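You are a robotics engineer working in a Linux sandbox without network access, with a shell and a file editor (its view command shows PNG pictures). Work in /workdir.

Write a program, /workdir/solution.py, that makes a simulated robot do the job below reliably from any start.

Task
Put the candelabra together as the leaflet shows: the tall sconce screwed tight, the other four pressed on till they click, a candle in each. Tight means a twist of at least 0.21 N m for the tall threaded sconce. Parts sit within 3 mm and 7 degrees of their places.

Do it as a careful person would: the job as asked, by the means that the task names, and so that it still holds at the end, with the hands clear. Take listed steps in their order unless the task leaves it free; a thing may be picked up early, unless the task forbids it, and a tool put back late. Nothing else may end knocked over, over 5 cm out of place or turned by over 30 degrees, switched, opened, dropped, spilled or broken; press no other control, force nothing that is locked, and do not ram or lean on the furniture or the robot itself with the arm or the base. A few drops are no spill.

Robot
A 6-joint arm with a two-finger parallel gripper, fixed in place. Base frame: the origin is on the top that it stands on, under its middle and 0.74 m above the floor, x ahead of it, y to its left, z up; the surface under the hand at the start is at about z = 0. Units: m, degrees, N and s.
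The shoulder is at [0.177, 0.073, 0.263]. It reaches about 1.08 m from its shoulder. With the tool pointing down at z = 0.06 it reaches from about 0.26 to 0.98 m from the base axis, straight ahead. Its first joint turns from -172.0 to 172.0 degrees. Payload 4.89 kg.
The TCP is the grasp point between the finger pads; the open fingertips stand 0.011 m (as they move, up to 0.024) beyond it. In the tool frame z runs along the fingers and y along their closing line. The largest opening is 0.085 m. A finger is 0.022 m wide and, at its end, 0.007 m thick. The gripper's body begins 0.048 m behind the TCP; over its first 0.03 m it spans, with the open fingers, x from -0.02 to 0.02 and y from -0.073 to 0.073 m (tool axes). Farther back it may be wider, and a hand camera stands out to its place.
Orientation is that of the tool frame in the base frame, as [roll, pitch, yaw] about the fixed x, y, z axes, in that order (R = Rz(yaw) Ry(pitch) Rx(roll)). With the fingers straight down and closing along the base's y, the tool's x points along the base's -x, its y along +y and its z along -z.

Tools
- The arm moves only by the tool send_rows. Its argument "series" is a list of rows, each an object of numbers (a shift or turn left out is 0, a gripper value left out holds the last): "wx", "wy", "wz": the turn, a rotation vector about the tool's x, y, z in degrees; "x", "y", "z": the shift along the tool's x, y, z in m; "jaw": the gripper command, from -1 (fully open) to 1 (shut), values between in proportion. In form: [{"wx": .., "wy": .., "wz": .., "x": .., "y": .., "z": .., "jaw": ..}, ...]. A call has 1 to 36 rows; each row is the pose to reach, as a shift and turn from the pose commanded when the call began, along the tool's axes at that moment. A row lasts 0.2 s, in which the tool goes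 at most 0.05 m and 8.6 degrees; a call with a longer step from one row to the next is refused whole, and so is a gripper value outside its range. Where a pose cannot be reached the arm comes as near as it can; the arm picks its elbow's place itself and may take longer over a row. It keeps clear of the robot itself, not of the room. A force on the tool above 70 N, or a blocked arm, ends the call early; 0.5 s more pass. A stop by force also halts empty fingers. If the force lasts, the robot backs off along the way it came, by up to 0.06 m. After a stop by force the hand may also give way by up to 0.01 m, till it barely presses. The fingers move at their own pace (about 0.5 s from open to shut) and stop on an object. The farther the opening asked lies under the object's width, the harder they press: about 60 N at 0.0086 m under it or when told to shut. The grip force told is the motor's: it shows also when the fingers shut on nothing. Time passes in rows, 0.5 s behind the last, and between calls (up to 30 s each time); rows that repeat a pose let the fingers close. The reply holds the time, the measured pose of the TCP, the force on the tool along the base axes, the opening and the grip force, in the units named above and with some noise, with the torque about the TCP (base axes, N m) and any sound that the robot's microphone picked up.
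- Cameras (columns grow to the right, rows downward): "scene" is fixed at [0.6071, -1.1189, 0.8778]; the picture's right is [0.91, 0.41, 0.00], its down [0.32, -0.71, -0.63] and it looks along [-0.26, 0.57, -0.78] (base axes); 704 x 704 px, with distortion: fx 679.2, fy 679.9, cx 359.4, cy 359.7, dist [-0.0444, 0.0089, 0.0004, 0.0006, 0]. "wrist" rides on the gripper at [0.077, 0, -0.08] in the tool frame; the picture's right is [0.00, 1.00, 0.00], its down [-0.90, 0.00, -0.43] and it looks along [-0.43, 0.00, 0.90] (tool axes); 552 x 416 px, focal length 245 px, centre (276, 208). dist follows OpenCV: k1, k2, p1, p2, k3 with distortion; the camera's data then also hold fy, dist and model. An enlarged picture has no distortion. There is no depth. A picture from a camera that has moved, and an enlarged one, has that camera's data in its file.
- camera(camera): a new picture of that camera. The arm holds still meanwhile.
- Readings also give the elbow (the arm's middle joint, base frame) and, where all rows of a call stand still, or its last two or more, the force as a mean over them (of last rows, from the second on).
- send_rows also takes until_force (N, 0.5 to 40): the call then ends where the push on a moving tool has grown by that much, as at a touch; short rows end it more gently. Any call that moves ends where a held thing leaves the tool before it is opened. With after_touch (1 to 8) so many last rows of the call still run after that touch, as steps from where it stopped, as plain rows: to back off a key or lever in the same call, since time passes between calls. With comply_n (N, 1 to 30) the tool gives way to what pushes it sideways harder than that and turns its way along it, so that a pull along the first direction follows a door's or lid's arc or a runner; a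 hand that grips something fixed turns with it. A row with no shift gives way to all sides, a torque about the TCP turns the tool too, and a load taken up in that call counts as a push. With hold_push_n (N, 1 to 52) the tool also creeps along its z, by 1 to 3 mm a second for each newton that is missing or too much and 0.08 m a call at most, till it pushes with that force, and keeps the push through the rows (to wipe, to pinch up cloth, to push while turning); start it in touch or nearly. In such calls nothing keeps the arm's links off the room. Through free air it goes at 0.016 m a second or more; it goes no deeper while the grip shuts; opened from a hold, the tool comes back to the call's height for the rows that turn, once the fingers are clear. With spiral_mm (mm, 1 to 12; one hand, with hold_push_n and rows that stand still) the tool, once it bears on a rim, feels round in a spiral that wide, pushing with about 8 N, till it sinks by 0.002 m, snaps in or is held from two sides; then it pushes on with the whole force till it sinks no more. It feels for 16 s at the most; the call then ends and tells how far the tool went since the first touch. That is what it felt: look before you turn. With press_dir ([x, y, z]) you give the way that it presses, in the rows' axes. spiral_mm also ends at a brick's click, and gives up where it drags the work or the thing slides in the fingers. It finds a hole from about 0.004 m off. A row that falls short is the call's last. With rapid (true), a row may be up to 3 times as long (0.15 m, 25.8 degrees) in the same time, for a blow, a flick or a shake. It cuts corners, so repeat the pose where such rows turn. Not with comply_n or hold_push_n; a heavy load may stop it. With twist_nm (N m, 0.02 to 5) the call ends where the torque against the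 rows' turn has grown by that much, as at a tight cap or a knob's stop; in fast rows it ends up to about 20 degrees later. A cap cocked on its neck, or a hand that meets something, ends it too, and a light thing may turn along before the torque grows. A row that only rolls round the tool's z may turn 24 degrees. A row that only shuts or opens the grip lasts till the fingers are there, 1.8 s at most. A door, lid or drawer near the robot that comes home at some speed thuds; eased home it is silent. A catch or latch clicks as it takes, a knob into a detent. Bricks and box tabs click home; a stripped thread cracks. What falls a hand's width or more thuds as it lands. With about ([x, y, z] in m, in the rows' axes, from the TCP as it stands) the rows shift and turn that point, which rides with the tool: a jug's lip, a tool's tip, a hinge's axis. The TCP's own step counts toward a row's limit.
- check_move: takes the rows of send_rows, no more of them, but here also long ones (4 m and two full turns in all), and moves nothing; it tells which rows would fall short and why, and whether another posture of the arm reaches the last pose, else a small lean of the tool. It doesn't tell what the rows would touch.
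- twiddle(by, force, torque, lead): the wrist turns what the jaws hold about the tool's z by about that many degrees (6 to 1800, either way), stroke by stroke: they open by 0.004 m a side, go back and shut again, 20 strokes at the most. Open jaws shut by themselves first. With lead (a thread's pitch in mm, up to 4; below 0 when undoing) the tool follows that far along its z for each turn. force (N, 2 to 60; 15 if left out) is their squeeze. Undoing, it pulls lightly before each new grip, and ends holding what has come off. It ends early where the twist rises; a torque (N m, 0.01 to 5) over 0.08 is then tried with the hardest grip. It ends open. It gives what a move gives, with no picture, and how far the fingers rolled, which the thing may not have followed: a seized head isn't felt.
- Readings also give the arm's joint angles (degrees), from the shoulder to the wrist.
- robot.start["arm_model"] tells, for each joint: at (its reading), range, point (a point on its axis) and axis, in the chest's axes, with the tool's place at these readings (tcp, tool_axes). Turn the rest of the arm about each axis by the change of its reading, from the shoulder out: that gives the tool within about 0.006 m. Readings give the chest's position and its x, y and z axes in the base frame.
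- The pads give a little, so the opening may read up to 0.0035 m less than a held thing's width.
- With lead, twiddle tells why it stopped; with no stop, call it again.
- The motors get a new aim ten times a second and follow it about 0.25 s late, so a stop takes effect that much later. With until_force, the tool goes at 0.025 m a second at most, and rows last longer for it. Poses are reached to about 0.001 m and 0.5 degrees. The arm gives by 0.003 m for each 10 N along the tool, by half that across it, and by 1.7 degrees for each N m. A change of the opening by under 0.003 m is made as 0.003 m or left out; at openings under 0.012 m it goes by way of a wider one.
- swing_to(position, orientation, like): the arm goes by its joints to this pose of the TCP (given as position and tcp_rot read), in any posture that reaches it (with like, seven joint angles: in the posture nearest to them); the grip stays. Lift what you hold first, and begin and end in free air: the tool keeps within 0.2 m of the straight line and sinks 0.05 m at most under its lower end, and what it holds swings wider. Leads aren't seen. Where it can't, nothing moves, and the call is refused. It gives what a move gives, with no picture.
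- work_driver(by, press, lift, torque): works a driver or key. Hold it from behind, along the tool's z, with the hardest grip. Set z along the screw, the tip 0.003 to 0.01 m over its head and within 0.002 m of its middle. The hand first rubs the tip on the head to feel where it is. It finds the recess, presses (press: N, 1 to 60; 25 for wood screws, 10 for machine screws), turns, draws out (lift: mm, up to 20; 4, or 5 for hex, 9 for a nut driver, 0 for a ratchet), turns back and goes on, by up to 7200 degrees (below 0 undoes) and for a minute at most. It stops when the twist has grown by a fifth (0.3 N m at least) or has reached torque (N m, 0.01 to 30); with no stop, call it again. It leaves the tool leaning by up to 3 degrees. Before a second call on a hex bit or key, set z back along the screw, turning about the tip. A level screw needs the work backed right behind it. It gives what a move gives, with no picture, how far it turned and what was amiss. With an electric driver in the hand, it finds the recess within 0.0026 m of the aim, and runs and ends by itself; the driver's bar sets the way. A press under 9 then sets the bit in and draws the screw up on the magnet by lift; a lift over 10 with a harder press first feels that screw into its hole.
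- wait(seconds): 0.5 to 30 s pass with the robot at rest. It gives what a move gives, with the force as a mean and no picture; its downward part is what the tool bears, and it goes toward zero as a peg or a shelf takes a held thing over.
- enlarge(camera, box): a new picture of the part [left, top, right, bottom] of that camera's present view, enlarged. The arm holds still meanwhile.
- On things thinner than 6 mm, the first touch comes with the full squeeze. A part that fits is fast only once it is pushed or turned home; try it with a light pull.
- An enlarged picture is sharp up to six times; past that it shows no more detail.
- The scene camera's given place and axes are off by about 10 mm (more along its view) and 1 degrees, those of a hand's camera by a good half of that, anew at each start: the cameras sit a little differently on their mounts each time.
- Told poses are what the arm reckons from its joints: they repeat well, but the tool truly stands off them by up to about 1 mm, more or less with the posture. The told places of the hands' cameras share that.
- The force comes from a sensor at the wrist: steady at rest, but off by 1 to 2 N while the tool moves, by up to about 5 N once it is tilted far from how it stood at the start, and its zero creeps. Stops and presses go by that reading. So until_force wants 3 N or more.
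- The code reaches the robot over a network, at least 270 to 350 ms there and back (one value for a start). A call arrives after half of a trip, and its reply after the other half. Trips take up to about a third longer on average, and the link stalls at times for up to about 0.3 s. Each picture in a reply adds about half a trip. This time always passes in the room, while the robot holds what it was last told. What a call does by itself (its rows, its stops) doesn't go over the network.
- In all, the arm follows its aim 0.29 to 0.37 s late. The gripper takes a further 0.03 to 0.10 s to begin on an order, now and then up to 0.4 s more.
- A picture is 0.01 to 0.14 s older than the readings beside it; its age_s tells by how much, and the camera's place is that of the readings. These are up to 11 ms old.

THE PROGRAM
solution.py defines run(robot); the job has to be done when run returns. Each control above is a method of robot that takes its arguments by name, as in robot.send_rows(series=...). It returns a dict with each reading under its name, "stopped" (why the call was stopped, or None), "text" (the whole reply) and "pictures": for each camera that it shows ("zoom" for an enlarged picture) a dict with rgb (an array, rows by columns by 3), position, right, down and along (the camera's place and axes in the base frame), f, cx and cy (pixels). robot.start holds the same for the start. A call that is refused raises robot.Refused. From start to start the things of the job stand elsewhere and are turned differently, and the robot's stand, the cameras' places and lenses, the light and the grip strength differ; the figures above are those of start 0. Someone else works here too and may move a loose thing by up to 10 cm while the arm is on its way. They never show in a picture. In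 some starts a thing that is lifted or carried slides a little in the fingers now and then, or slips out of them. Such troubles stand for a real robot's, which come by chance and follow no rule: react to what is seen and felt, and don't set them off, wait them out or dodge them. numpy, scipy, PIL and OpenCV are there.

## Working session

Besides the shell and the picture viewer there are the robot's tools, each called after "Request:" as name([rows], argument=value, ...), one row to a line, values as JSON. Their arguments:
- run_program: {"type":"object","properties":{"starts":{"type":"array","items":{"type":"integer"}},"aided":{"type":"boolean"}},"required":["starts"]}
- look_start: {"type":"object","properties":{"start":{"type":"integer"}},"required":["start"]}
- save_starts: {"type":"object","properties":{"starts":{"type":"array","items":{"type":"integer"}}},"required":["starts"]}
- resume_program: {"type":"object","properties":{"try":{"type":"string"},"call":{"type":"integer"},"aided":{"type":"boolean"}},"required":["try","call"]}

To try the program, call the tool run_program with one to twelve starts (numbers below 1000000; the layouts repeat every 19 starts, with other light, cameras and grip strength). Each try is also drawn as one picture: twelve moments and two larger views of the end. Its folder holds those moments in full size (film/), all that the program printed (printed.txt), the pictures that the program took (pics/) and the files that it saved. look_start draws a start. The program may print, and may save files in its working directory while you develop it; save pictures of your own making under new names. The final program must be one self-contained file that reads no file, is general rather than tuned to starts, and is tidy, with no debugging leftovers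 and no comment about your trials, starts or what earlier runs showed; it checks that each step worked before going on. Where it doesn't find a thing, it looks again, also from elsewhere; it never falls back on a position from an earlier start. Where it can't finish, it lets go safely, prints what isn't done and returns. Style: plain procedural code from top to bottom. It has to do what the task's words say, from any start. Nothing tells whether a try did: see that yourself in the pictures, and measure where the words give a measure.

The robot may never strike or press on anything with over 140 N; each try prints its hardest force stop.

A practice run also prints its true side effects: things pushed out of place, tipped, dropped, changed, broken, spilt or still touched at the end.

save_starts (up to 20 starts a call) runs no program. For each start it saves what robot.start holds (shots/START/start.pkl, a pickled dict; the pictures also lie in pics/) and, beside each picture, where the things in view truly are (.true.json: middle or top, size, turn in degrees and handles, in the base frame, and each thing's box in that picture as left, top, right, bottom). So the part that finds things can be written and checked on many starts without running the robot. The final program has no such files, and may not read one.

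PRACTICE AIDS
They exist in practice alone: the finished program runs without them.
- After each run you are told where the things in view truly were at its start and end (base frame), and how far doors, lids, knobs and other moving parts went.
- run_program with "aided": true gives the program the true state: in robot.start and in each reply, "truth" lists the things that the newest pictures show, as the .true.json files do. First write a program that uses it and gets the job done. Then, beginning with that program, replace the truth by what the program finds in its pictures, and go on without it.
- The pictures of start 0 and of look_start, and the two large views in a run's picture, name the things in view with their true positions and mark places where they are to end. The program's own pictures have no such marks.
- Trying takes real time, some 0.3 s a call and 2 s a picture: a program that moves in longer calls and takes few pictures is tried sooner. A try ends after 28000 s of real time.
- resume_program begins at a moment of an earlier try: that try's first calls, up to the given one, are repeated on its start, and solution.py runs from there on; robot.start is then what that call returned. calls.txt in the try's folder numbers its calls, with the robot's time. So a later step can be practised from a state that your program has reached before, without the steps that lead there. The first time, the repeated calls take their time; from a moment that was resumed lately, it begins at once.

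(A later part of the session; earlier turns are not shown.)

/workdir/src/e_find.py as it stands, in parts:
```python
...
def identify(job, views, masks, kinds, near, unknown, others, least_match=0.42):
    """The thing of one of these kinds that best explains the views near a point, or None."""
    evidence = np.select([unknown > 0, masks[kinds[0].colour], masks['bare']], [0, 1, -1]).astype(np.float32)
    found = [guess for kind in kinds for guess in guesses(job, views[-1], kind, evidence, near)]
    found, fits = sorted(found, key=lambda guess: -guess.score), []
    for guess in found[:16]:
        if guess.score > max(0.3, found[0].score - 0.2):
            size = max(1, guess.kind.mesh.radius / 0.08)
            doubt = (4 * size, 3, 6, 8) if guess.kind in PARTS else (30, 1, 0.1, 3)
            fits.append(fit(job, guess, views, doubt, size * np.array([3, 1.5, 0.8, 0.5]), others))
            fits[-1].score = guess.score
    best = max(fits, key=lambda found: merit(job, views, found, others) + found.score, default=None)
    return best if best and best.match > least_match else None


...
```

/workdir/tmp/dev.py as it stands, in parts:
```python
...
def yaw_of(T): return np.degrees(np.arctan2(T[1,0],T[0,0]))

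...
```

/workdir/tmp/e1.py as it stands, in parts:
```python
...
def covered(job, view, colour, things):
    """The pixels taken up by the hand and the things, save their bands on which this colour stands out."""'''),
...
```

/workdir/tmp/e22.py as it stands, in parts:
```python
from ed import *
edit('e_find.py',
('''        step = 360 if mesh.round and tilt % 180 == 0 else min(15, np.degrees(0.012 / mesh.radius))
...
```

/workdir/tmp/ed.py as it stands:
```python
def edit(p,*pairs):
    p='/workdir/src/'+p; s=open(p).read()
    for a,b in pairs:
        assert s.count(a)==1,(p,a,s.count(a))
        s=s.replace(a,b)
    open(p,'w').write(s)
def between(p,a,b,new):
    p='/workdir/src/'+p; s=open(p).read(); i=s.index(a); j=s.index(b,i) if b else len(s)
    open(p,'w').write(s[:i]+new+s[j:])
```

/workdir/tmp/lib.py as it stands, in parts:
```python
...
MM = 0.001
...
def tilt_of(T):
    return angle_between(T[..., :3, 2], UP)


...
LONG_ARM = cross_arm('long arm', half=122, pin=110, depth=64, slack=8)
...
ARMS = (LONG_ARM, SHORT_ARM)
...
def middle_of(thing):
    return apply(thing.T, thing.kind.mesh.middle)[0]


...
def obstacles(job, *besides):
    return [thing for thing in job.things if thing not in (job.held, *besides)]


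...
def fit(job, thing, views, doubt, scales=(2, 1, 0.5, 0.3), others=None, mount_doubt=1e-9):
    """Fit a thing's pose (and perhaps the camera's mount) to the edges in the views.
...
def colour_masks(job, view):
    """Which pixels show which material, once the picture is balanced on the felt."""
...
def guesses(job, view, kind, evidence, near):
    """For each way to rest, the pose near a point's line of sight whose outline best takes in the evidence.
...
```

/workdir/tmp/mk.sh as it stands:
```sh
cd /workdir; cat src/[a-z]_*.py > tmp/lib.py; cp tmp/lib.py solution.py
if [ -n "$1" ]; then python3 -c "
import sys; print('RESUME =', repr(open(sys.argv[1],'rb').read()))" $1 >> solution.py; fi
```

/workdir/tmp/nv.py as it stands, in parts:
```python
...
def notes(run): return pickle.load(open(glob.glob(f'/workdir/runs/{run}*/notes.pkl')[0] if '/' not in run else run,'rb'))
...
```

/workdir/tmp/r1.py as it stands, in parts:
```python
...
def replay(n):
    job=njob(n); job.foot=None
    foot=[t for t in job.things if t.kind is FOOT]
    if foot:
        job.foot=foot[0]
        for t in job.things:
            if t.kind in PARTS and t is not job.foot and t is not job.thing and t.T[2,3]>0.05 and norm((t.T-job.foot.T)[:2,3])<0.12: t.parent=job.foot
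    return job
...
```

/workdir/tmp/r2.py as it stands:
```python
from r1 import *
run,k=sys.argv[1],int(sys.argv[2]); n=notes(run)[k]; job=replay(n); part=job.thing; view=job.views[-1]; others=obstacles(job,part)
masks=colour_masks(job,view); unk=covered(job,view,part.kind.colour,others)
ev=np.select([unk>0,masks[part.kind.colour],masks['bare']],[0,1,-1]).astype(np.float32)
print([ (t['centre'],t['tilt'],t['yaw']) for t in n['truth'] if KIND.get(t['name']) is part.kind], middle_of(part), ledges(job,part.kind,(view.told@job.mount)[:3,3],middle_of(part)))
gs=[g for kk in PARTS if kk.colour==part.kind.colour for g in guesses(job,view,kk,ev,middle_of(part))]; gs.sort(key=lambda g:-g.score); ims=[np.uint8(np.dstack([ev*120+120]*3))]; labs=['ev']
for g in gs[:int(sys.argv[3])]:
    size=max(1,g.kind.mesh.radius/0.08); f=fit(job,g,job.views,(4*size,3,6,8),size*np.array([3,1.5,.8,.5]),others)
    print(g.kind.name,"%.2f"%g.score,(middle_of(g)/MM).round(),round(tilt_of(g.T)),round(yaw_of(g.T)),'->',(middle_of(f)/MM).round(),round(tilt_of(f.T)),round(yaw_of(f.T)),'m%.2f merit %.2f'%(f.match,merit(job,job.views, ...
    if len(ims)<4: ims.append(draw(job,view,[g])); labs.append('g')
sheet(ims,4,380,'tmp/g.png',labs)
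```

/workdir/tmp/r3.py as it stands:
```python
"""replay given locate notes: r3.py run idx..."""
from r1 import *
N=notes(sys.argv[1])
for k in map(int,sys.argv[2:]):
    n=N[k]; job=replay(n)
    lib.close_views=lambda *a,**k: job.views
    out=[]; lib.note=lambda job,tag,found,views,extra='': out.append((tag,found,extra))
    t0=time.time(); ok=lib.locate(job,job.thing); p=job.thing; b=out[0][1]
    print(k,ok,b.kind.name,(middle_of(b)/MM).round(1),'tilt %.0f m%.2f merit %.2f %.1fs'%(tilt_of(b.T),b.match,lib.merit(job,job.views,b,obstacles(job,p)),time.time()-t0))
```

```bash
cd /workdir && cat > tmp/r4.py <<'EOF'
from r1 import *
N=notes(sys.argv[1])
for k in map(int,sys.argv[2:]):
    n=N[k]; job=replay(n); part=job.thing; view=job.views[-1]; others=obstacles(job,part)
    masks=colour_masks(job,view); unk=covered(job,view,part.kind.colour,others)
    ev=np.select([unk>0,masks[part.kind.colour],masks['bare']],[0,1,-1]).astype(np.float32)
    gs=[g for g in guesses(job,view,LONG_ARM,ev,middle_of(part))]; gs.sort(key=lambda g:-g.score)
    s=lambda f:'%s %3d %4d m%.2f'%((middle_of(f)/MM).round(),round(tilt_of(f.T)),round(yaw_of(f.T)),getattr(f,'match',0))
    print(k)
    for g in gs[:6]:
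        size=1.53
        a=fit(job,g,job.views,(4*size,3,6,8),size*np.array([3,1.5,.8,.5]),others)
        b=fit(job,g,job.views,(4*size,.01,.01,8),size*np.array([3,1.5,.8]),others)
        c=fit(job,b,job.views,(4*size,3,6,8),size*np.array([.8,.5]),others)
        print(' %.2f'%g.score,s(g),'| free',s(a),'| locked',s(b),'| then',s(c))
EOF
python3 tmp/r4.py 052_start82 3 8 16 26 32
```

```text
3
 0.73 [ 623. -435.    9.]   0  106 m0.00 | free [ 626. -437.    6.]   8  108 m0.62 | locked [ 626. -436.    8.]   0  107 m0.60 | then [ 626. -437.    6.]  11  108 m0.68
 0.72 [ 626. -432.    9.] 145  106 m0.00 | free [ 629. -436.    3.] 166  107 m0.61 | locked [ 629. -435.    9.] 145  108 m0.55 | then [ 629. -435.    5.] 152  108 m0.53
 0.70 [ 626. -435.    9.] 180  106 m0.00 | free [ 626. -436.    7.] 160  108 m0.57 | locked [ 629. -435.    9.] 180  108 m0.58 | then [ 630. -435.   13.] 177  108 m0.56
 0.68 [ 626. -436.   19.]   0  106 m0.00 | free [ 629. -435.   16.]  19  107 m0.51 | locked [ 630. -435.   19.]   0  108 m0.59 | then [ 630. -434.   21.]   2  108 m0.55
 0.67 [ 631. -438.   19.] 145  106 m0.00 | free [ 630. -435.   10.] 165  107 m0.49 | locked [ 632. -434.   19.] 145  108 m0.47 | then [ 632. -433.   20.] 145  108 m0.43
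 0.63 [ 627. -435.   12.]  90  107 m0.00 | free [ 630. -437.   10.]  67  106 m0.35 | locked [ 627. -435.   12.]  90  108 m0.37 | then [ 628. -435.   12.]  82  108 m0.47
8
 0.67 [ 626. -440.    9.]   0  106 m0.00 | free [ 627. -437.    8.]  12  108 m0.73 | locked [ 627. -437.    8.]   0  108 m0.64 | then [ 627. -437.    8.]  12  108 m0.73
 0.67 [ 626. -433.    9.] 145  106 m0.00 | free [ 628. -436.    1.] 166  108 m0.74 | locked [ 629. -435.    9.] 145  108 m0.63 | then [ 629. -435.    7.] 148  108 m0.58
 0.64 [ 626. -435.    9.] 180  106 m0.00 | free [ 628. -436.    2.] 169  108 m0.73 | locked [ 627. -436.    8.] 180  109 m0.60 | then [ 627. -436.    4.] 171  108 m0.57
 0.63 [ 628. -430.   19.] 145  106 m0.00 | free [ 629. -435.    9.] 162  108 m0.42 | locked [ 628. -435.   19.] 145  109 m0.47 | then [ 628. -435.   15.] 143  108 m0.54
 0.62 [ 625. -433.   19.]   0  106 m0.00 | free [ 626. -436.   13.]   7  108 m0.49 | locked [ 627. -436.   18.]   0  109 m0.54 | then [ 627. -436.   15.]   7  109 m0.45
 0.59 [ 625. -425.   19.] 180  106 m0.00 | free [ 627. -435.   13.] 170  109 m0.48 | locked [ 628. -434.   18.] 180  109 m0.51 | then [ 628. -435.   16.] 177  110 m0.44
16
 0.73 [ 626. -433.    9.] 145  106 m0.00 | free [ 628. -435.    2.] 168  108 m0.65 | locked [ 629. -435.    9.] 145  108 m0.63 | then [ 629. -435.   10.] 141  108 m0.65
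 0.72 [ 624. -435.    9.]   0  106 m0.00 | free [ 627. -436.    9.]  10  108 m0.62 | locked [ 626. -436.    8.]   0  108 m0.61 | then [ 627. -436.    8.]  10  108 m0.61
 0.69 [ 626. -435.    9.] 180  106 m0.00 | free [ 628. -435.    3.] 171  108 m0.65 | locked [ 627. -436.    8.] 180  108 m0.54 | then [ 628. -435.    3.] 171  108 m0.65
 0.69 [ 629. -430.   19.] 145  106 m0.00 | free [ 628. -435.    4.] 170  108 m0.64 | locked [ 629. -435.   19.] 145  108 m0.41 | then [ 628. -436.   13.] 157  108 m0.53
 0.67 [ 627. -433.   12.]  90  107 m0.00 | free [ 631. -435.   14.]  70  108 m0.52 | locked [ 626. -435.   12.]  90  107 m0.38 | then [ 626. -436.   10.]  94  108 m0.47
 0.67 [ 627. -433.   19.]   0  106 m0.00 | free [ 627. -436.   10.]   9  108 m0.62 | locked [ 628. -436.   18.]   0  109 m0.45 | then [ 628. -436.   18.]  19  108 m0.52
26
 0.22 [ 623. -429.   22.]  90  107 m0.00 | free [ 621. -429.   23.]  95  107 m0.39 | locked [ 622. -432.   22.]  90  108 m0.29 | then [ 622. -431.   19.]  96  108 m0.47
 0.22 [ 626. -430.   12.]  90  107 m0.00 | free [ 629. -435.   13.]  81  108 m0.43 | locked [ 626. -435.   12.]  90  108 m0.40 | then [ 625. -436.   11.]  96  108 m0.47
 0.21 [ 623. -432.   12.]  90  -73 m0.00 | free [ 622. -437.   12.]  99  -72 m0.44 | locked [ 622. -437.   12.]  90  -71 m0.32 | then [ 622. -437.   14.]  96  -71 m0.37
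 0.21 [ 615. -425.   32.]  90  -73 m0.00 | free [ 609. -425.   37.]  80  -72 m0.37 | locked [ 613. -425.   32.]  90  -73 m0.27 | then [ 613. -428.   36.]  91  -73 m0.28
 0.21 [ 620. -425.   32.]  90  107 m0.00 | free [ 617. -428.   39.]  96  108 m0.46 | locked [ 619. -428.   32.]  90  108 m0.39 | then [ 618. -428.   33.]  94  108 m0.44
 0.21 [ 616. -431.   22.]  90  -71 m0.00 | free [ 616. -438.   26.]  85  -71 m0.38 | locked [ 616. -437.   22.]  90  -70 m0.29 | then [ 616. -439.   21.]  88  -70 m0.24
32
 0.67 [ 626. -433.    9.] 145  106 m0.00 | free [ 628. -435.    5.] 170  108 m0.64 | locked [ 629. -435.    9.] 145  108 m0.62 | then [ 629. -436.   11.] 141  108 m0.65
 0.66 [ 624. -435.    9.]   0  106 m0.00 | free [ 626. -435.   10.]   7  108 m0.59 | locked [ 626. -436.    9.]   0  108 m0.69 | then [ 626. -436.    8.]   2  108 m0.62
 0.65 [ 629. -432.   19.] 145  106 m0.00 | free [ 629. -435.    9.] 157  108 m0.51 | locked [ 628. -436.   19.] 145  108 m0.44 | then [ 628. -436.   14.] 157  108 m0.57
 0.64 [ 627. -434.   19.]   0  106 m0.00 | free [ 627. -436.   13.]   8  108 m0.63 | locked [ 627. -436.   18.]   0  108 m0.52 | then [ 627. -436.   17.]   5  108 m0.49
 0.63 [ 626. -435.    9.] 180  106 m0.00 | free [ 628. -435.    5.] 171  108 m0.65 | locked [ 627. -436.    8.] 180  108 m0.61 | then [ 628. -435.    6.] 172  108 m0.65
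 0.61 [ 629. -424.   29.] 145  106 m0.00 | free [ 626. -432.   15.] 157  108 m0.54 | locked [ 629. -427.   29.] 145  108 m0.43 | then [ 629. -427.   28.] 149  108 m0.44
```

```bash
cd /workdir && sed -i 's/for g in gs\[:6\]:/for g in [g for g in gs if abs(tilt_of(g.T)-145)<1]:/' tmp/r4.py && python3 tmp/r4.py 052_start82 3 8 16 32; python3 tmp/r2.py 052_start82 26 3
```

```text
3
 0.72 [ 626. -432.    9.] 145  106 m0.00 | free [ 629. -436.    3.] 166  107 m0.61 | locked [ 629. -435.    9.] 145  108 m0.55 | then [ 629. -435.    5.] 152  108 m0.53
 0.67 [ 631. -438.   19.] 145  106 m0.00 | free [ 630. -435.   10.] 165  107 m0.49 | locked [ 632. -434.   19.] 145  108 m0.47 | then [ 632. -433.   20.] 145  108 m0.43
 0.61 [ 623. -435.    9.] 145  -75 m0.00 | free [ 623. -437.    9.] 144  -72 m0.84 | locked [ 623. -437.    9.] 145  -72 m0.85 | then [ 623. -437.    9.] 144  -72 m0.84
 0.60 [ 631. -432.   29.] 145  106 m0.00 | free [ 631. -434.   14.] 163  107 m0.45 | locked [ 630. -432.   29.] 145  108 m0.47 | then [ 630. -432.   29.] 143  108 m0.42
 0.54 [ 626. -436.   19.] 145  -75 m0.00 | free [ 623. -437.    9.] 144  -72 m0.81 | locked [ 624. -436.   19.] 145  -73 m0.48 | then [ 624. -436.   12.] 150  -72 m0.64
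 0.47 [ 631. -447.   29.] 145  -75 m0.00 | free [ 628. -445.   16.] 158  -72 m0.50 | locked [ 631. -446.   29.] 145  -72 m0.46 | then [ 631. -445.   25.] 148  -72 m0.47
8
 0.67 [ 626. -433.    9.] 145  106 m0.00 | free [ 628. -436.    1.] 166  108 m0.74 | locked [ 629. -435.    9.] 145  108 m0.63 | then [ 629. -435.    7.] 148  108 m0.58
 0.63 [ 628. -430.   19.] 145  106 m0.00 | free [ 629. -435.    9.] 162  108 m0.42 | locked [ 628. -435.   19.] 145  109 m0.47 | then [ 628. -435.   15.] 143  108 m0.54
 0.59 [ 627. -420.   29.] 145  106 m0.00 | free [ 624. -424.   15.] 158  109 m0.39 | locked [ 626. -422.   29.] 145  108 m0.38 | then [ 626. -422.   29.] 144  108 m0.38
 0.57 [ 624. -435.    9.] 145  -75 m0.00 | free [ 623. -437.   10.] 143  -72 m0.87 | locked [ 623. -437.    9.] 145  -72 m0.84 | then [ 623. -437.   10.] 143  -72 m0.87
 0.53 [ 625. -430.   19.] 145  -75 m0.00 | free [ 623. -437.   10.] 143  -72 m0.86 | locked [ 623. -436.   19.] 145  -72 m0.50 | then [ 624. -436.   15.] 154  -72 m0.60
 0.49 [ 624. -423.   29.] 145  -75 m0.00 | free [ 622. -424.   20.] 144  -73 m0.48 | locked [ 624. -424.   29.] 145  -72 m0.51 | then [ 624. -423.   26.] 147  -72 m0.51
16
 0.73 [ 626. -433.    9.] 145  106 m0.00 | free [ 628. -435.    2.] 168  108 m0.65 | locked [ 629. -435.    9.] 145  108 m0.63 | then [ 629. -435.   10.] 141  108 m0.65
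 0.69 [ 629. -430.   19.] 145  106 m0.00 | free [ 628. -435.    4.] 170  108 m0.64 | locked [ 629. -435.   19.] 145  108 m0.41 | then [ 628. -436.   13.] 157  108 m0.53
 0.64 [ 632. -431.   29.] 145  106 m0.00 | free [ 631. -435.   14.] 152  106 m0.40 | locked [ 631. -431.   29.] 145  108 m0.45 | then [ 630. -430.   27.] 149  108 m0.45
 0.61 [ 624. -435.    9.] 145  -75 m0.00 | free [ 623. -437.    9.] 144  -72 m0.88 | locked [ 624. -437.    9.] 145  -72 m0.88 | then [ 623. -437.    9.] 144  -72 m0.88
 0.57 [ 627. -433.   19.] 145  -75 m0.00 | free [ 624. -437.   10.] 146  -72 m0.73 | locked [ 626. -435.   19.] 145  -72 m0.49 | then [ 625. -434.   21.] 135  -72 m0.44
 0.52 [ 627. -428.   29.] 145  -75 m0.00 | free [ 628. -437.   23.] 144  -75 m0.49 | locked [ 629. -430.   29.] 145  -72 m0.49 | then [ 629. -430.   32.] 147  -72 m0.56
32
 0.67 [ 626. -433.    9.] 145  106 m0.00 | free [ 628. -435.    5.] 170  108 m0.64 | locked [ 629. -435.    9.] 145  108 m0.62 | then [ 629. -436.   11.] 141  108 m0.65
 0.65 [ 629. -432.   19.] 145  106 m0.00 | free [ 629. -435.    9.] 157  108 m0.51 | locked [ 628. -436.   19.] 145  108 m0.44 | then [ 628. -436.   14.] 157  108 m0.57
 0.61 [ 629. -424.   29.] 145  106 m0.00 | free [ 626. -432.   15.] 157  108 m0.54 | locked [ 629. -427.   29.] 145  108 m0.43 | then [ 629. -427.   28.] 149  108 m0.44
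 0.58 [ 624. -435.    9.] 145  -75 m0.00 | free [ 623. -437.   10.] 143  -72 m0.88 | locked [ 623. -437.    9.] 145  -72 m0.83 | then [ 623. -437.   10.] 143  -72 m0.88
 0.54 [ 627. -432.   19.] 145  -75 m0.00 | free [ 623. -437.   10.] 144  -72 m0.82 | locked [ 625. -435.   19.] 145  -72 m0.46 | then [ 625. -435.   17.] 142  -72 m0.48
 0.50 [ 627. -426.   29.] 145  -75 m0.00 | free [ 627. -434.   25.] 143  -74 m0.43 | locked [ 628. -428.   29.] 145  -72 m0.49 | then [ 629. -427.   32.] 147  -72 m0.56
[([0.22, -0.315, 0.018], 0, 90.0)] [ 0.63 -0.47  0.01] [np.float64(0.01), np.float64(0.02)]
short arm 0.27 [ 626. -460.   32.] 90 -74 -> [ 625. -459.   32.] 102 -72 m0.46 merit 0.28
short arm 0.27 [ 631. -458.   32.] 90 106 -> [ 628. -460.   37.] 95 107 m0.41 merit 0.21
short arm 0.27 [ 634. -461.   22.] 90 106 -> [ 635. -459.   24.] 78 106 m0.38 merit 0.15
```

View /workdir/tmp/g.png

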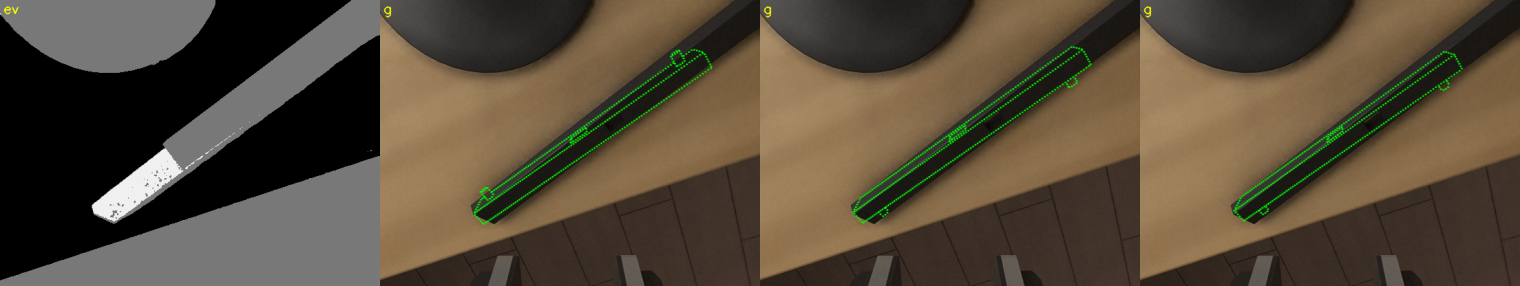

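```bash
cd /workdir/tmp && cat > e1.py <<'EOF'
from ed import *
edit('e_find.py',
('''    for guess in found[:16]:
        if guess.score > max(0.3, found[0].score - 0.2):''','''    for guess in found[:40]:
        if guess.score > max(0.3, found[0].score - (0.3 if guess.kind in ARMS else 0.2)):'''))
EOF
python3 e1.py && cd .. && sh tmp/mk.sh && python3 tmp/r3.py 052_start82 1 3 5 8 16 21 24 32 && (time python3 tmp/r1.py ' arm' '046_*' > tmp/o1.txt 2>&1 &  time python3 tmp/r1.py ' arm' '044_*' '05[013]_*' > tmp/o2.txt 2>&1; wait); cat tmp/o1.txt tmp/o2.txt
```

```text
1 True short arm [ 219.1 -314.6   19.9] tilt 1 m0.82 merit 1.12 6.1s
3 True long arm [ 623.1 -436.9    9.2] tilt 144 m0.84 merit 0.84 14.7s
5 True short arm [ 606.  -416.4   41.1] tilt 81 m0.47 merit 0.25 17.4s
8 True long arm [ 623.2 -437.    10.3] tilt 143 m0.87 merit 0.87 15.3s
16 True long arm [ 623.4 -437.     8.9] tilt 144 m0.88 merit 0.88 15.7s
21 False short arm [ 609.  -407.9   13.8] tilt 87 m0.37 merit 0.20 17.3s
24 True short arm [ 616.2 -402.7   -5.7] tilt 174 m0.60 merit 0.60 12.3s
32 True long arm [ 623.2 -436.9   10.3] tilt 143 m0.88 merit 0.88 14.6s
Still running in the background as job /tmp/bash_jobs.1000/b56657cbc77b (pid 12750).
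real	7m17.692s
user	7m8.813s
sys	0m1.653s
```

```bash
cd /workdir; cat tmp/o1.txt; echo; cat tmp/o2.txt
```

```text
.....................046_start77 35 short arm True tilt 175/177 [0.5 0.7 0.5] m0.72 pins 0.00 n2 22.8s 
046_start77 38 short arm True tilt 179/180 [ 0.6  0.4 -0.4] m0.89 pins 0.00 n2 6.5s 
.........046_start82 21 long arm True tilt 103/90 [1.7 0.4 0.1] m0.68 pins 0.56 n2 9.2s  <<<<
..........046_start84 31 short arm False tilt 9/154 [-16.    0.6 -28.3] m0.41 pins 0.00 n2 25.0s  <<<<
046_start84 32 short arm False tilt 8/154 [  7.5  -7.5 -29.2] m0.69 pins -0.50 n2 32.2s  <<<<
046_start84 33 short arm False tilt 10/154 [-13.3   3.4 -28.1] m0.42 pins 0.00 n2 25.0s  <<<<
046_start84 34 short arm True tilt 154/154 [-0.3 -0.2  0.6] m0.79 pins 0.00 n2 31.4s 
046_start84 38 short arm False tilt 12/154 [  3.7  -4.5 -26. ] m0.44 pins 0.00 n2 30.5s  <<<<
046_start84 39 short arm False tilt 9/154 [-12.7   7.  -29. ] m0.54 pins -0.50 n2 24.9s  <<<<
046_start84 40 short arm True tilt 154/154 [-0.2 -0.3  0.4] m0.82 pins 0.00 n2 32.6s 
046_start84 44 short arm False tilt 12/154 [  2.5  -6.2 -23.7] m0.44 pins 0.00 n2 30.7s  <<<<
046_start84 48 short arm True tilt 157/154 [-1.3  0.4  0.9] m0.76 pins 0.00 n2 32.9s 
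046_start84 74 short arm True tilt 178/180 [ 0.5 -0.4 -0.3] m0.83 pins 0.00 n2 6.6s 
.046_start87 11 long arm True tilt 0/2 [0.8 0.9 3.5] m0.78 pins 1.00 n2 25.4s  <<<<
...
.............044_start88 6 long arm True tilt 0/6 [-0.  -0.  -1.7] m0.73 pins 1.00 n2 10.3s  <<<<
...................050_start77 1 short arm True tilt 175/177 [0.4 0.7 0.5] m0.74 pins 0.00 n2 25.1s 
050_start77 4 short arm True tilt 143/145 [0.6 0.7 0.7] m0.85 pins 0.00 n2 6.7s 
050_start77 9 short arm True tilt 90/90 [ 1.3 -0.2  0.2] m0.70 pins 0.64 n2 8.5s 
...053_start84 1 short arm True tilt 159/154 [ 0.4 -4.5 -8.2] m0.50 pins 0.00 n2 34.4s  <<<<
053_start84 2 short arm True tilt 154/154 [-0.3 -0.3  0.5] m0.83 pins 0.00 n2 29.0s 
053_start84 6 short arm True tilt 157/138 [-1.7 -1.5 -2.7] m0.56 pins 0.00 n2 33.0s  <<<<
053_start84 11 short arm True tilt 156/138 [-1.6 -1.5 -2.7] m0.55 pins -0.50 n2 31.0s  <<<<
.
```

```bash
cd /workdir; sh tmp/mk.sh runs/046_start82/check1.pkl; echo "STOP_AFTER = 2" >> solution.py
```

```text
(no output)
```

Request:
resume_program(try="046_start82", call=87, aided=true)

```text
start 82: the program ran to its end; ended at 546 s after 108 calls; force stops 0; side effects: none; picture: runs/054_start82/film.png
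truly, at the start (base frame, m): iron candelabra foot middle [0.376, -0.522, 0.069], turned -71.0 degrees; long cross arm middle [0.215, -0.77, 0.018], turned 90.0 degrees; short red candle middle [0.38, -0.335, 0.068], turned 90.0 degrees; short red candle middle [0.38, -0.275, 0.068], turned 90.0 degrees; short cross arm middle [0.22, -0.315, 0.018], turned 90.0 degrees; short red candle middle [0.38, -0.215, 0.068], turned 90.0 degrees; short red candle middle [0.315, -0.305, 0.068], turned 90.0 degrees; oak spacer bead middle [0.3, -0.75, 0.025], turned 90.0 degrees; short red candle middle [0.315, -0.245, 0.068], turned 90.0 degrees; drip sconce middle [0.32, -0.88, 0.026], turned -129.0 degrees; drip sconce middle [0.488, -0.883, 0.017], turned 38.0 degrees; drip sconce middle [0.38, -0.795, 0.026], turned 90.0 degrees; drip sconce middle [0.431, -0.667, 0.017], turned 151.0 degrees; tall threaded sconce middle [0.231, -0.182, 0.024], turned 83.0 degrees; candelabra leaflet middle [0.037, -0.507, 0.133], turned 95.0 degrees; blue felt board middle [0.295, -0.55, 0.018], turned 90.0 degrees
truly, at the end (base frame, m): iron candelabra foot middle [0.5, -0.479, 0.06], turned -90.0 degrees; long cross arm middle [0.501, -0.479, 0.065], turned 1.0 degrees; short red candle middle [0.38, -0.335, 0.068], turned 90.0 degrees; short red candle middle [0.38, -0.275, 0.068], turned 90.0 degrees; short cross arm middle [0.22, -0.315, 0.018], turned 90.0 degrees; short red candle middle [0.38, -0.215, 0.068], turned 90.0 degrees; short red candle middle [0.315, -0.305, 0.068], turned 90.0 degrees; oak spacer bead middle [0.3, -0.75, 0.025], turned 90.0 degrees; short red candle middle [0.315, -0.245, 0.068], turned 90.0 degrees; drip sconce middle [0.32, -0.88, 0.026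], turned -129.0 degrees; drip sconce middle [0.488, -0.883, 0.017], turned 38.0 degrees; drip sconce middle [0.38, -0.795, 0.026], turned 90.0 degrees; drip sconce middle [0.431, -0.667, 0.017], turned 151.0 degrees; tall threaded sconce middle [0.233, -0.182, 0.024], turned 3.0 degrees; blue felt board middle [0.295, -0.55, 0.018], turned 90.0 degrees
Trying again: the fingers did not close on the long arm as they should.
Giving up: stop here.
Not fitted: bead, short arm, tall sconce, drip sconce, drip sconce, drip sconce, drip sconce, candle, candle, candle, candle, candle.
time 546 calls 177 cpu 107 None
```

```bash
cd /workdir; cp -r src bak/src_ctx5a; sh tmp/mk.sh; echo "SEAT_DROPS = ['drip sconce']*4 + ['bead','tall sconce','short arm','long arm','candle','candle']" >> solution.py
```

```text
(no output)
```

Request:
run_program(starts=[96,70,72,73,74,79], aided=true)

```text
start 96: the program ran to its end; ended at 1716 s after 594 calls; force stops 0; side effects: ca long on the floor; picture: runs/055_start96/film.png
truly, at the start (base frame, m): iron candelabra foot middle [0.433, -0.553, 0.068], turned 102.0 degrees; long cross arm middle [0.196, -0.853, 0.018], turned -108.0 degrees; short red candle middle [0.38, -0.335, 0.068], turned 90.0 degrees; short red candle middle [0.38, -0.275, 0.068], turned 90.0 degrees; short cross arm middle [0.2, -0.303, 0.018], turned -4.0 degrees; short red candle middle [0.38, -0.215, 0.068], turned 90.0 degrees; short red candle middle [0.315, -0.305, 0.068], turned 90.0 degrees; oak spacer bead middle [0.3, -0.75, 0.025], turned 90.0 degrees; short red candle middle [0.315, -0.245, 0.068], turned 90.0 degrees; drip sconce middle [0.309, -0.893, 0.026], turned 24.0 degrees; drip sconce middle [0.531,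 -0.773, 0.017], turned -59.0 degrees; drip sconce middle [0.443, -0.781, 0.017], turned 7.0 degrees; drip sconce middle [0.373, -0.743, 0.026], turned 124.0 degrees; tall threaded sconce middle [0.283, -0.657, 0.024], turned 109.0 degrees; candelabra leaflet middle [0.023, -0.619, 0.133], turned 88.0 degrees; blue felt board middle [0.295, -0.55, 0.018], turned 90.0 degrees
truly, at the end (base frame, m): iron candelabra foot middle [0.501, -0.499, 0.06], turned 75.0 degrees; long cross arm middle [1.065, -0.486, -0.731], turned 36.0 degrees; short red candle middle [0.38, -0.335, 0.068], turned 90.0 degrees; short red candle middle [0.38, -0.275, 0.068], turned 90.0 degrees; short cross arm middle [0.2, -0.303, 0.018], turned -4.0 degrees; short red candle middle [0.38, -0.215, 0.068], turned 90.0 degrees; short red candle middle [0.315, -0.305, 0.068], turned 90.0 degrees; oak spacer bead middle [0.3, -0.75, 0.025], turned 90.0 degrees; short red candle middle [0.315, -0.245, 0.068], turned 90.0 degrees; drip sconce middle [0.309, -0.893, 0.026], turned 24.0 degrees; drip sconce middle [0.531, -0.773, 0.017], turned -59.0 degrees; drip sconce middle [0.443, -0.781, 0.017], turned 7.0 degrees; drip sconce middle [0.373, -0.743, 0.026], turned 124.0 degrees; tall threaded sconce middle [0.285, -0.656, 0.024], turned 22.0 degrees
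## DROP long arm at [ 510.8 -487.1  180.4] off 16
Trying again: the long arm slipped out of the fingers.
Trying again: no long arm was found.
Trying again: no long arm was found.
Trying again: no long arm was found.
Trying again: no long arm was found.
Trying again: no long arm was found.
Trying again: no long arm was found.
Trying again: no long arm was found.
Giving up: too many mishaps.
Not fitted: long arm, bead, short arm, tall sconce, drip sconce, drip sconce, drip sconce, drip sconce, candle, candle, candle, candle, candle.
time 1716 calls 594 cpu 384 None

start 70: the program ran to its end; ended at 2378 s after 809 calls; force stops 0; side effects: none; picture: runs/055_start70/film.png
truly, at the start (base frame, m): iron candelabra foot middle [0.365, -0.402, 0.069], turned 151.0 degrees; long cross arm middle [0.162, -0.71, 0.018], turned 80.0 degrees; short red candle middle [0.33, -0.235, 0.068], turned 90.0 degrees; short red candle middle [0.33, -0.175, 0.068], turned 90.0 degrees; short cross arm middle [0.17, -0.215, 0.018], turned 90.0 degrees; short red candle middle [0.33, -0.115, 0.068], turned 90.0 degrees; short red candle middle [0.265, -0.205, 0.068], turned 90.0 degrees; oak spacer bead middle [0.25, -0.65, 0.025], turned 90.0 degrees; short red candle middle [0.265, -0.145, 0.068], turned 90.0 degrees; drip sconce middle [0.252, -0.777, 0.026], turned -39.0 degrees; drip sconce middle [0.35, -0.79, 0.026], turned 41.0 degrees; drip sconce middle [0.396, -0.686, 0.017], turned 48.0 degrees; drip sconce middle [0.338, -0.568, 0.026], turned -70.0 degrees; tall threaded sconce middle [0.213, -0.165, 0.024], turned -55.0 degrees; candelabra leaflet middle [-0.005, -0.434, 0.133], turned 87.0 degrees
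truly, at the end (base frame, m): iron candelabra foot middle [0.483, -0.491, 0.06], turned -180.0 degrees; long cross arm middle [0.483, -0.491, 0.064], turned -90.0 degrees; short red candle middle [0.33, -0.235, 0.068], turned 90.0 degrees; short red candle middle [0.48, -0.24, 0.055], turned 105.0 degrees; short cross arm middle [0.482, -0.491, 0.106], turned 0.0 degrees; short red candle middle [0.52, -0.12, 0.055], turned 105.0 degrees; short red candle middle [0.2, -0.581, 0.064], turned 75.0 degrees; oak spacer bead middle [0.483, -0.491, 0.082], turned 97.0 degrees; short red candle middle [0.22, -0.46, 0.064], turned 60.0 degrees; drip sconce middle [0.459, -0.74, 0.017], turned -16.0 degrees; drip sconce middle [0.139, -0.759, 0.026], turned 2.0 degrees; drip sconce middle [0.558, -0.491, 0.124], turned -112.0 degrees; drip sconce middle [0.531, 0.033, 0.017], turned -92.0 degrees; tall threaded sconce middle [0.483, -0.491, 0.129], turned -134.0 degrees
## DROP long arm at [ 459.7 -400.1  140.7] off 0
Trying again: the long arm slipped out of the fingers.
## DROP bead at [ 483.  -491.8  152.8] off 0
Trying again: the bead slipped out of the fingers.
## DROP short arm at [ 492.4 -479.4  141.3] off 16
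Trying again: the short arm slipped out of the fingers.
## DROP tall sconce at [ 481.9 -491.1  180.7] off 0
Trying again: the tall sconce slipped out of the fingers.
## DROP drip sconce at [ 559.8 -507.8  156.4] off 16
Trying again: the drip sconce slipped out of the fingers.
## DROP drip sconce at [ 553.1 -489.9  155.5] off 5
Trying again: the drip sconce slipped out of the fingers.
## DROP drip sconce at [ 556.1 -487.7  153.4] off 5
Trying again: the drip sconce slipped out of the fingers.
## DROP drip sconce at [ 556.4 -493.2  179.3] off 2
Trying again: the drip sconce slipped out of the fingers.
Trying again: a pose is out of reach.
Trying again: a pose is out of reach.
Trying again: a pose is out of reach.
Trying again: a pose is out of reach.
Giving up: too many mishaps.
Not fitted: drip sconce, drip sconce, drip sconce, drip sconce, candle, candle, candle, candle, candle.
time 2378 calls 809 cpu 396 None

start 72: the program ran to its end; ended at 3017 s after 1026 calls; force stops 0; side effects: ca crown on the floor; ca long was dropped, not set down; ca crown was dropped, not set down; picture: runs/055_start72/film.png
truly, at the start (base frame, m): iron candelabra foot middle [0.621, 0.175, 0.069], turned -140.0 degrees; long cross arm middle [0.35, 0.076, 0.018], turned -137.0 degrees; short red candle middle [0.81, 0.272, 0.068], turned 45.0 degrees; short red candle middle [0.852, 0.315, 0.068], turned 45.0 degrees; short cross arm middle [0.711, 0.4, 0.018], turned 45.0 degrees; short red candle middle [0.894, 0.357, 0.068], turned 45.0 degrees; short red candle middle [0.785, 0.339, 0.068], turned 45.0 degrees; oak spacer bead middle [0.621, -0.056, 0.016], turned 118.0 degrees; short red candle middle [0.827, 0.382, 0.068], turned 45.0 degrees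; drip sconce middle [0.449, -0.144, 0.026], turned -125.0 degrees; drip sconce middle [0.358, -0.066, 0.026], turned -138.0 degrees; drip sconce middle [0.506, -0.084, 0.026], turned -87.0 degrees; drip sconce middle [0.528, 0.079, 0.026], turned -33.0 degrees; tall threaded sconce middle [0.78, 0.395, 0.024], turned 23.0 degrees; blue felt board middle [0.598, 0.18, 0.018], turned 45.0 degrees; candelabra leaflet middle [0.425, 0.399, 0.133], turned 47.0 degrees
truly, at the end (base frame, m): iron candelabra foot middle [0.799, 0.059, 0.06], turned -135.0 degrees; long cross arm middle [0.798, 0.059, 0.065], turned 135.0 degrees; short red candle middle [0.81, 0.272, 0.068], turned 45.0 degrees; short red candle middle [0.852, 0.315, 0.068], turned 45.0 degrees; short cross arm middle [0.799, 0.059, 0.107], turned -135.0 degrees; short red candle middle [0.895, 0.357, 0.068], turned 45.0 degrees; short red candle middle [0.785, 0.339, 0.068], turned 45.0 degrees; oak spacer bead middle [0.798, 0.06, 0.082], turned 133.0 degrees; short red candle middle [0.827, 0.382, 0.068], turned 45.0 degrees; drip sconce middle [0.449, -0.144, 0.026], turned -125.0 degrees; drip sconce middle [0.358, -0.066, 0.026], turned -138.0 degrees; drip sconce middle [0.506, -0.084, 0.026], turned -87.0 degrees; drip sconce middle [0.528, 0.079, 0.026], turned -33.0 degrees
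## DROP long arm at [800.2  75.5 162.6] off 16
Trying again: the long arm slipped out of the fingers.
Trying again: the bead slipped out of the fingers.
## DROP bead at [800.7  57.3 174.4] off 2
Trying again: the bead slipped out of the fingers.
## DROP short arm at [808.5  63.8 152.2] off 10
Trying again: the short arm slipped out of the fingers.
Trying again: the fingers did not close on the short arm as they should.
Trying again: the fingers did not close on the short arm as they should.
## DROP tall sconce at [800.9  43.2 161.3] off 16
Trying again: the tall sconce slipped out of the fingers.
Trying again: no tall sconce was found.
Trying again: no tall sconce was found.
Trying again: no tall sconce was found.
Trying again: no tall sconce was found.
Trying again: no tall sconce was found.
Trying again: no tall sconce was found.
Trying again: no tall sconce was found.
Giving up: too many mishaps.
Not fitted: tall sconce, drip sconce, drip sconce, drip sconce, drip sconce, candle, candle, candle, candle, candle.
time 3017 calls 1026 cpu 669 None

start 73: the program ran to its end; ended at 2801 s after 1074 calls; force stops 0; side effects: none; picture: runs/055_start73/film.png
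truly, at the start (base frame, m): iron candelabra foot middle [0.43, -0.538, 0.068], turned -106.0 degrees; long cross arm middle [0.212, -0.774, 0.018], turned 90.0 degrees; short red candle middle [0.38, -0.34, 0.068], turned 90.0 degrees; short red candle middle [0.38, -0.28, 0.068], turned 90.0 degrees; short cross arm middle [0.22, -0.319, 0.018], turned 90.0 degrees; short red candle middle [0.381, -0.22, 0.068], turned 90.0 degrees; short red candle middle [0.315, -0.309, 0.068], turned 90.0 degrees; oak spacer bead middle [0.304, -0.687, 0.025], turned 68.0 degrees; short red candle middle [0.315, -0.249, 0.068], turned 90.0 degrees; drip sconce middle [0.298, -0.823, 0.026], turned -134.0 degrees; drip sconce middle [0.377, -0.88, 0.026], turned 90.0 degrees; drip sconce middle [0.432, -0.789, 0.019], turned 38.0 degrees; drip sconce middle [0.378, -0.72, 0.026], turned 90.0 degrees; tall threaded sconce middle [0.452, -0.343, 0.015], turned 7.0 degrees; blue felt board middle [0.294, -0.554, 0.018], turned 90.0 degrees; candelabra leaflet middle [0.017, -0.554, 0.133], turned 91.0 degrees
truly, at the end (base frame, m): iron candelabra foot middle [0.5, -0.56, 0.06], turned -90.0 degrees; long cross arm middle [0.5, -0.56, 0.064], turned -180.0 degrees; short red candle middle [0.39, -0.561, 0.133], turned 75.0 degrees; short red candle middle [0.609, -0.557, 0.133], turned 72.0 degrees; short cross arm middle [0.499, -0.56, 0.106], turned 90.0 degrees; short red candle middle [0.5, -0.484, 0.175], turned 90.0 degrees; short red candle middle [0.5, -0.56, 0.184], turned -6.0 degrees; oak spacer bead middle [0.5, -0.56, 0.082], turned 41.0 degrees; short red candle middle [0.499, -0.636, 0.175], turned 90.0 degrees; drip sconce middle [0.5, -0.484, 0.125],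 turned -138.0 degrees; drip sconce middle [0.39, -0.561, 0.083], turned 100.0 degrees; drip sconce middle [0.61, -0.559, 0.083], turned 88.0 degrees; drip sconce middle [0.499, -0.636, 0.125], turned -101.0 degrees; tall threaded sconce middle [0.5, -0.56, 0.129], turned -97.0 degrees; blue felt board middle [0.294, -0.554, 0.018], turned 90.0 degrees
## DROP long arm at [ 502.2 -559.   175.2] off 2
Trying again: the long arm slipped out of the fingers.
## DROP bead at [ 498.8 -561.4  177.7] off 2
Trying again: the bead slipped out of the fingers.
## DROP short arm at [ 497.8 -560.4  163.1] off 2
Trying again: the short arm slipped out of the fingers.
## DROP tall sconce at [ 499.9 -558.7  167. ] off 2
Trying again: the tall sconce slipped out of the fingers.
## DROP drip sconce at [ 500.9 -619.3  150.6] off 16
Trying again: the drip sconce slipped out of the fingers.
## DROP drip sconce at [ 498.6 -634.4  154.5] off 2
Trying again: the drip sconce slipped out of the fingers.
Trying again: the drip sconce slipped out of the fingers.
## DROP drip sconce at [ 497.9 -633.4  167.5] off 2
Trying again: the drip sconce slipped out of the fingers.
## DROP drip sconce at [ 495.4 -626.1  158.7] off 10
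Trying again: the drip sconce slipped out of the fingers.
Trying again: the fingers did not close on the drip sconce as they should.
Trying again: the drip sconce does not come free.
Trying again: the drip sconce slipped out of the fingers.
## DROP candle at [ 390.8 -559.8  176.8] off 2
Trying again: the candle slipped out of the fingers.
## DROP candle at [ 606.2 -563.5  184.8] off 5
Trying again: the candle slipped out of the fingers.
Trying again: the candle is not where it was.
The candelabra is put together.
time 2800 calls 1074 cpu 350 None

start 74: the program ran to its end; ended at 2760 s after 1038 calls; force stops 0; side effects: none; picture: runs/055_start74/film.png
truly, at the start (base frame, m): iron candelabra foot middle [0.328, -0.506, 0.069], turned 103.0 degrees; long cross arm middle [0.165, -0.77, 0.018], turned 90.0 degrees; short red candle middle [0.33, -0.335, 0.068], turned 90.0 degrees; short red candle middle [0.33, -0.275, 0.068], turned 90.0 degrees; short cross arm middle [0.17, -0.315, 0.018], turned 90.0 degrees; short red candle middle [0.33, -0.215, 0.068], turned 90.0 degrees; short red candle middle [0.265, -0.305, 0.068], turned 90.0 degrees; oak spacer bead middle [0.356, -0.693, 0.025], turned 41.0 degrees; short red candle middle [0.265, -0.245, 0.068], turned 90.0 degrees; drip sconce middle [0.252, -0.881, 0.026], turned 164.0 degrees; drip sconce middle [0.358, -0.88, 0.026], turned -103.0 degrees; drip sconce middle [0.278, -0.793, 0.026], turned -68.0 degrees; drip sconce middle [0.273, -0.687, 0.026], turned -156.0 degrees; tall threaded sconce middle [0.216, -0.236, 0.024], turned -27.0 degrees; blue felt board middle [0.245, -0.55, 0.018], turned 90.0 degrees; candelabra leaflet middle [-0.021, -0.56, 0.133],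 turned 93.0 degrees
truly, at the end (base frame, m): iron candelabra foot middle [0.46, -0.501, 0.06], turned 105.0 degrees; long cross arm middle [0.46, -0.501, 0.064], turned -165.0 degrees; short red candle middle [0.354, -0.53, 0.133], turned 90.0 degrees; short red candle middle [0.44, -0.427, 0.175], turned 42.0 degrees; short cross arm middle [0.46, -0.501, 0.106], turned 105.0 degrees; short red candle middle [0.479, -0.574, 0.175], turned 89.0 degrees; short red candle middle [0.566, -0.472, 0.133], turned 15.0 degrees; oak spacer bead middle [0.459, -0.501, 0.082], turned 52.0 degrees; short red candle middle [0.46, -0.501, 0.184], turned 109.0 degrees; drip sconce middle [0.354, -0.53, 0.083], turned 173.0 degrees; drip sconce middle [0.44, -0.427, 0.125], turned -72.0 degrees; drip sconce middle [0.566, -0.472, 0.083], turned 128.0 degrees; drip sconce middle [0.479, -0.574, 0.125], turned -137.0 degrees; tall threaded sconce middle [0.46, -0.501, 0.129], turned 137.0 degrees; blue felt board middle [0.245, -0.55, 0.018], turned 90.0 degrees
Trying again: the long arm slipped out of the fingers.
## DROP long arm at [ 459.9 -501.2  158.6] off 0
Trying again: the long arm slipped out of the fingers.
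## DROP bead at [ 459.1 -498.9  159.4] off 2
Trying again: the bead slipped out of the fingers.
## DROP short arm at [ 458.7 -502.5  178.2] off 2
Trying again: the short arm slipped out of the fingers.
## DROP tall sconce at [ 463.2 -516.1  156.2] off 16
Trying again: the tall sconce slipped out of the fingers.
## DROP drip sconce at [ 479.4 -574.1  187.1] off 0
Trying again: the drip sconce slipped out of the fingers.
## DROP drip sconce at [ 443.2 -424.7  158.8] off 5
Trying again: the drip sconce slipped out of the fingers.
## DROP drip sconce at [ 441.1 -426.7  146.9] off 2
Trying again: the drip sconce slipped out of the fingers.
Trying again: the drip sconce slipped out of the fingers.
## DROP drip sconce at [ 562.1 -463.6  119.6] off 10
Trying again: the drip sconce slipped out of the fingers.
## DROP candle at [ 351.9 -529.3  211.6] off 2
Trying again: the candle slipped out of the fingers.
## DROP candle at [ 570.5 -464.1  179.4] off 10
Trying again: the candle slipped out of the fingers.
Trying again: the candle slipped out of the fingers.
The candelabra is put together.
time 2760 calls 1038 cpu 377 None

start 79: the program ran to its end; ended at 1459 s after 560 calls; force stops 0; side effects: ca ball on the floor; picture: runs/055_start79/film.png
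truly, at the start (base frame, m): iron candelabra foot middle [0.422, -0.492, 0.065], turned -15.0 degrees; long cross arm middle [0.151, -0.809, 0.018], turned 91.0 degrees; short red candle middle [0.325, -0.349, 0.068], turned 90.0 degrees; short red candle middle [0.325, -0.289, 0.068], turned 90.0 degrees; short cross arm middle [0.165, -0.329, 0.018], turned 90.0 degrees; short red candle middle [0.325, -0.229, 0.068], turned 90.0 degrees; short red candle middle [0.26, -0.319, 0.068], turned 90.0 degrees; oak spacer bead middle [0.269, -0.579, 0.025], turned -109.0 degrees; short red candle middle [0.26, -0.259, 0.068], turned 90.0 degrees; drip sconce middle [0.252, -0.849, 0.026], turned 90.0 degrees; drip sconce middle [0.327, -0.889, 0.026], turned 90.0 degrees; drip sconce middle [0.461, -0.776, 0.017], turned 149.0 degrees; drip sconce middle [0.336, -0.687, 0.026], turned 14.0 degrees; tall threaded sconce middle [0.424, -0.372, 0.015], turned 168.0 degrees
truly, at the end (base frame, m): iron candelabra foot middle [0.459, -0.539, 0.06], turned -30.0 degrees; long cross arm middle [0.459, -0.539, 0.065], turned 151.0 degrees; short red candle middle [0.325, -0.349, 0.068], turned 90.0 degrees; short red candle middle [0.325, -0.289, 0.068], turned 90.0 degrees; short cross arm middle [0.165, -0.329, 0.018], turned 90.0 degrees; short red candle middle [0.325, -0.229, 0.068], turned 90.0 degrees; short red candle middle [0.26, -0.319, 0.068], turned 90.0 degrees; short red candle middle [0.26, -0.259, 0.068], turned 90.0 degrees; drip sconce middle [0.252, -0.849, 0.026], turned 90.0 degrees; drip sconce middle [0.327, -0.889, 0.026], turned 90.0 degrees; drip sconce middle [0.461, -0.776, 0.017], turned 149.0 degrees; drip sconce middle [0.336, -0.687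, 0.026], turned 14.0 degrees; tall threaded sconce middle [0.424, -0.372, 0.015], turned 168.0 degrees
## DROP long arm at [ 459.5 -539.9  144. ] off 0
Trying again: the long arm slipped out of the fingers.
## DROP bead at [ 462.2 -529.7  195.8] off 10
Trying again: the bead slipped out of the fingers.
Trying again: no bead was found.
Trying again: no bead was found.
Trying again: no bead was found.
Trying again: no bead was found.
Trying again: no bead was found.
Trying again: no bead was found.
Trying again: no bead was found.
Giving up: too many mishaps.
Not fitted: bead, short arm, tall sconce, drip sconce, drip sconce, drip sconce, drip sconce, candle, candle, candle, candle, candle.
time 1458 calls 560 cpu 238 None
```

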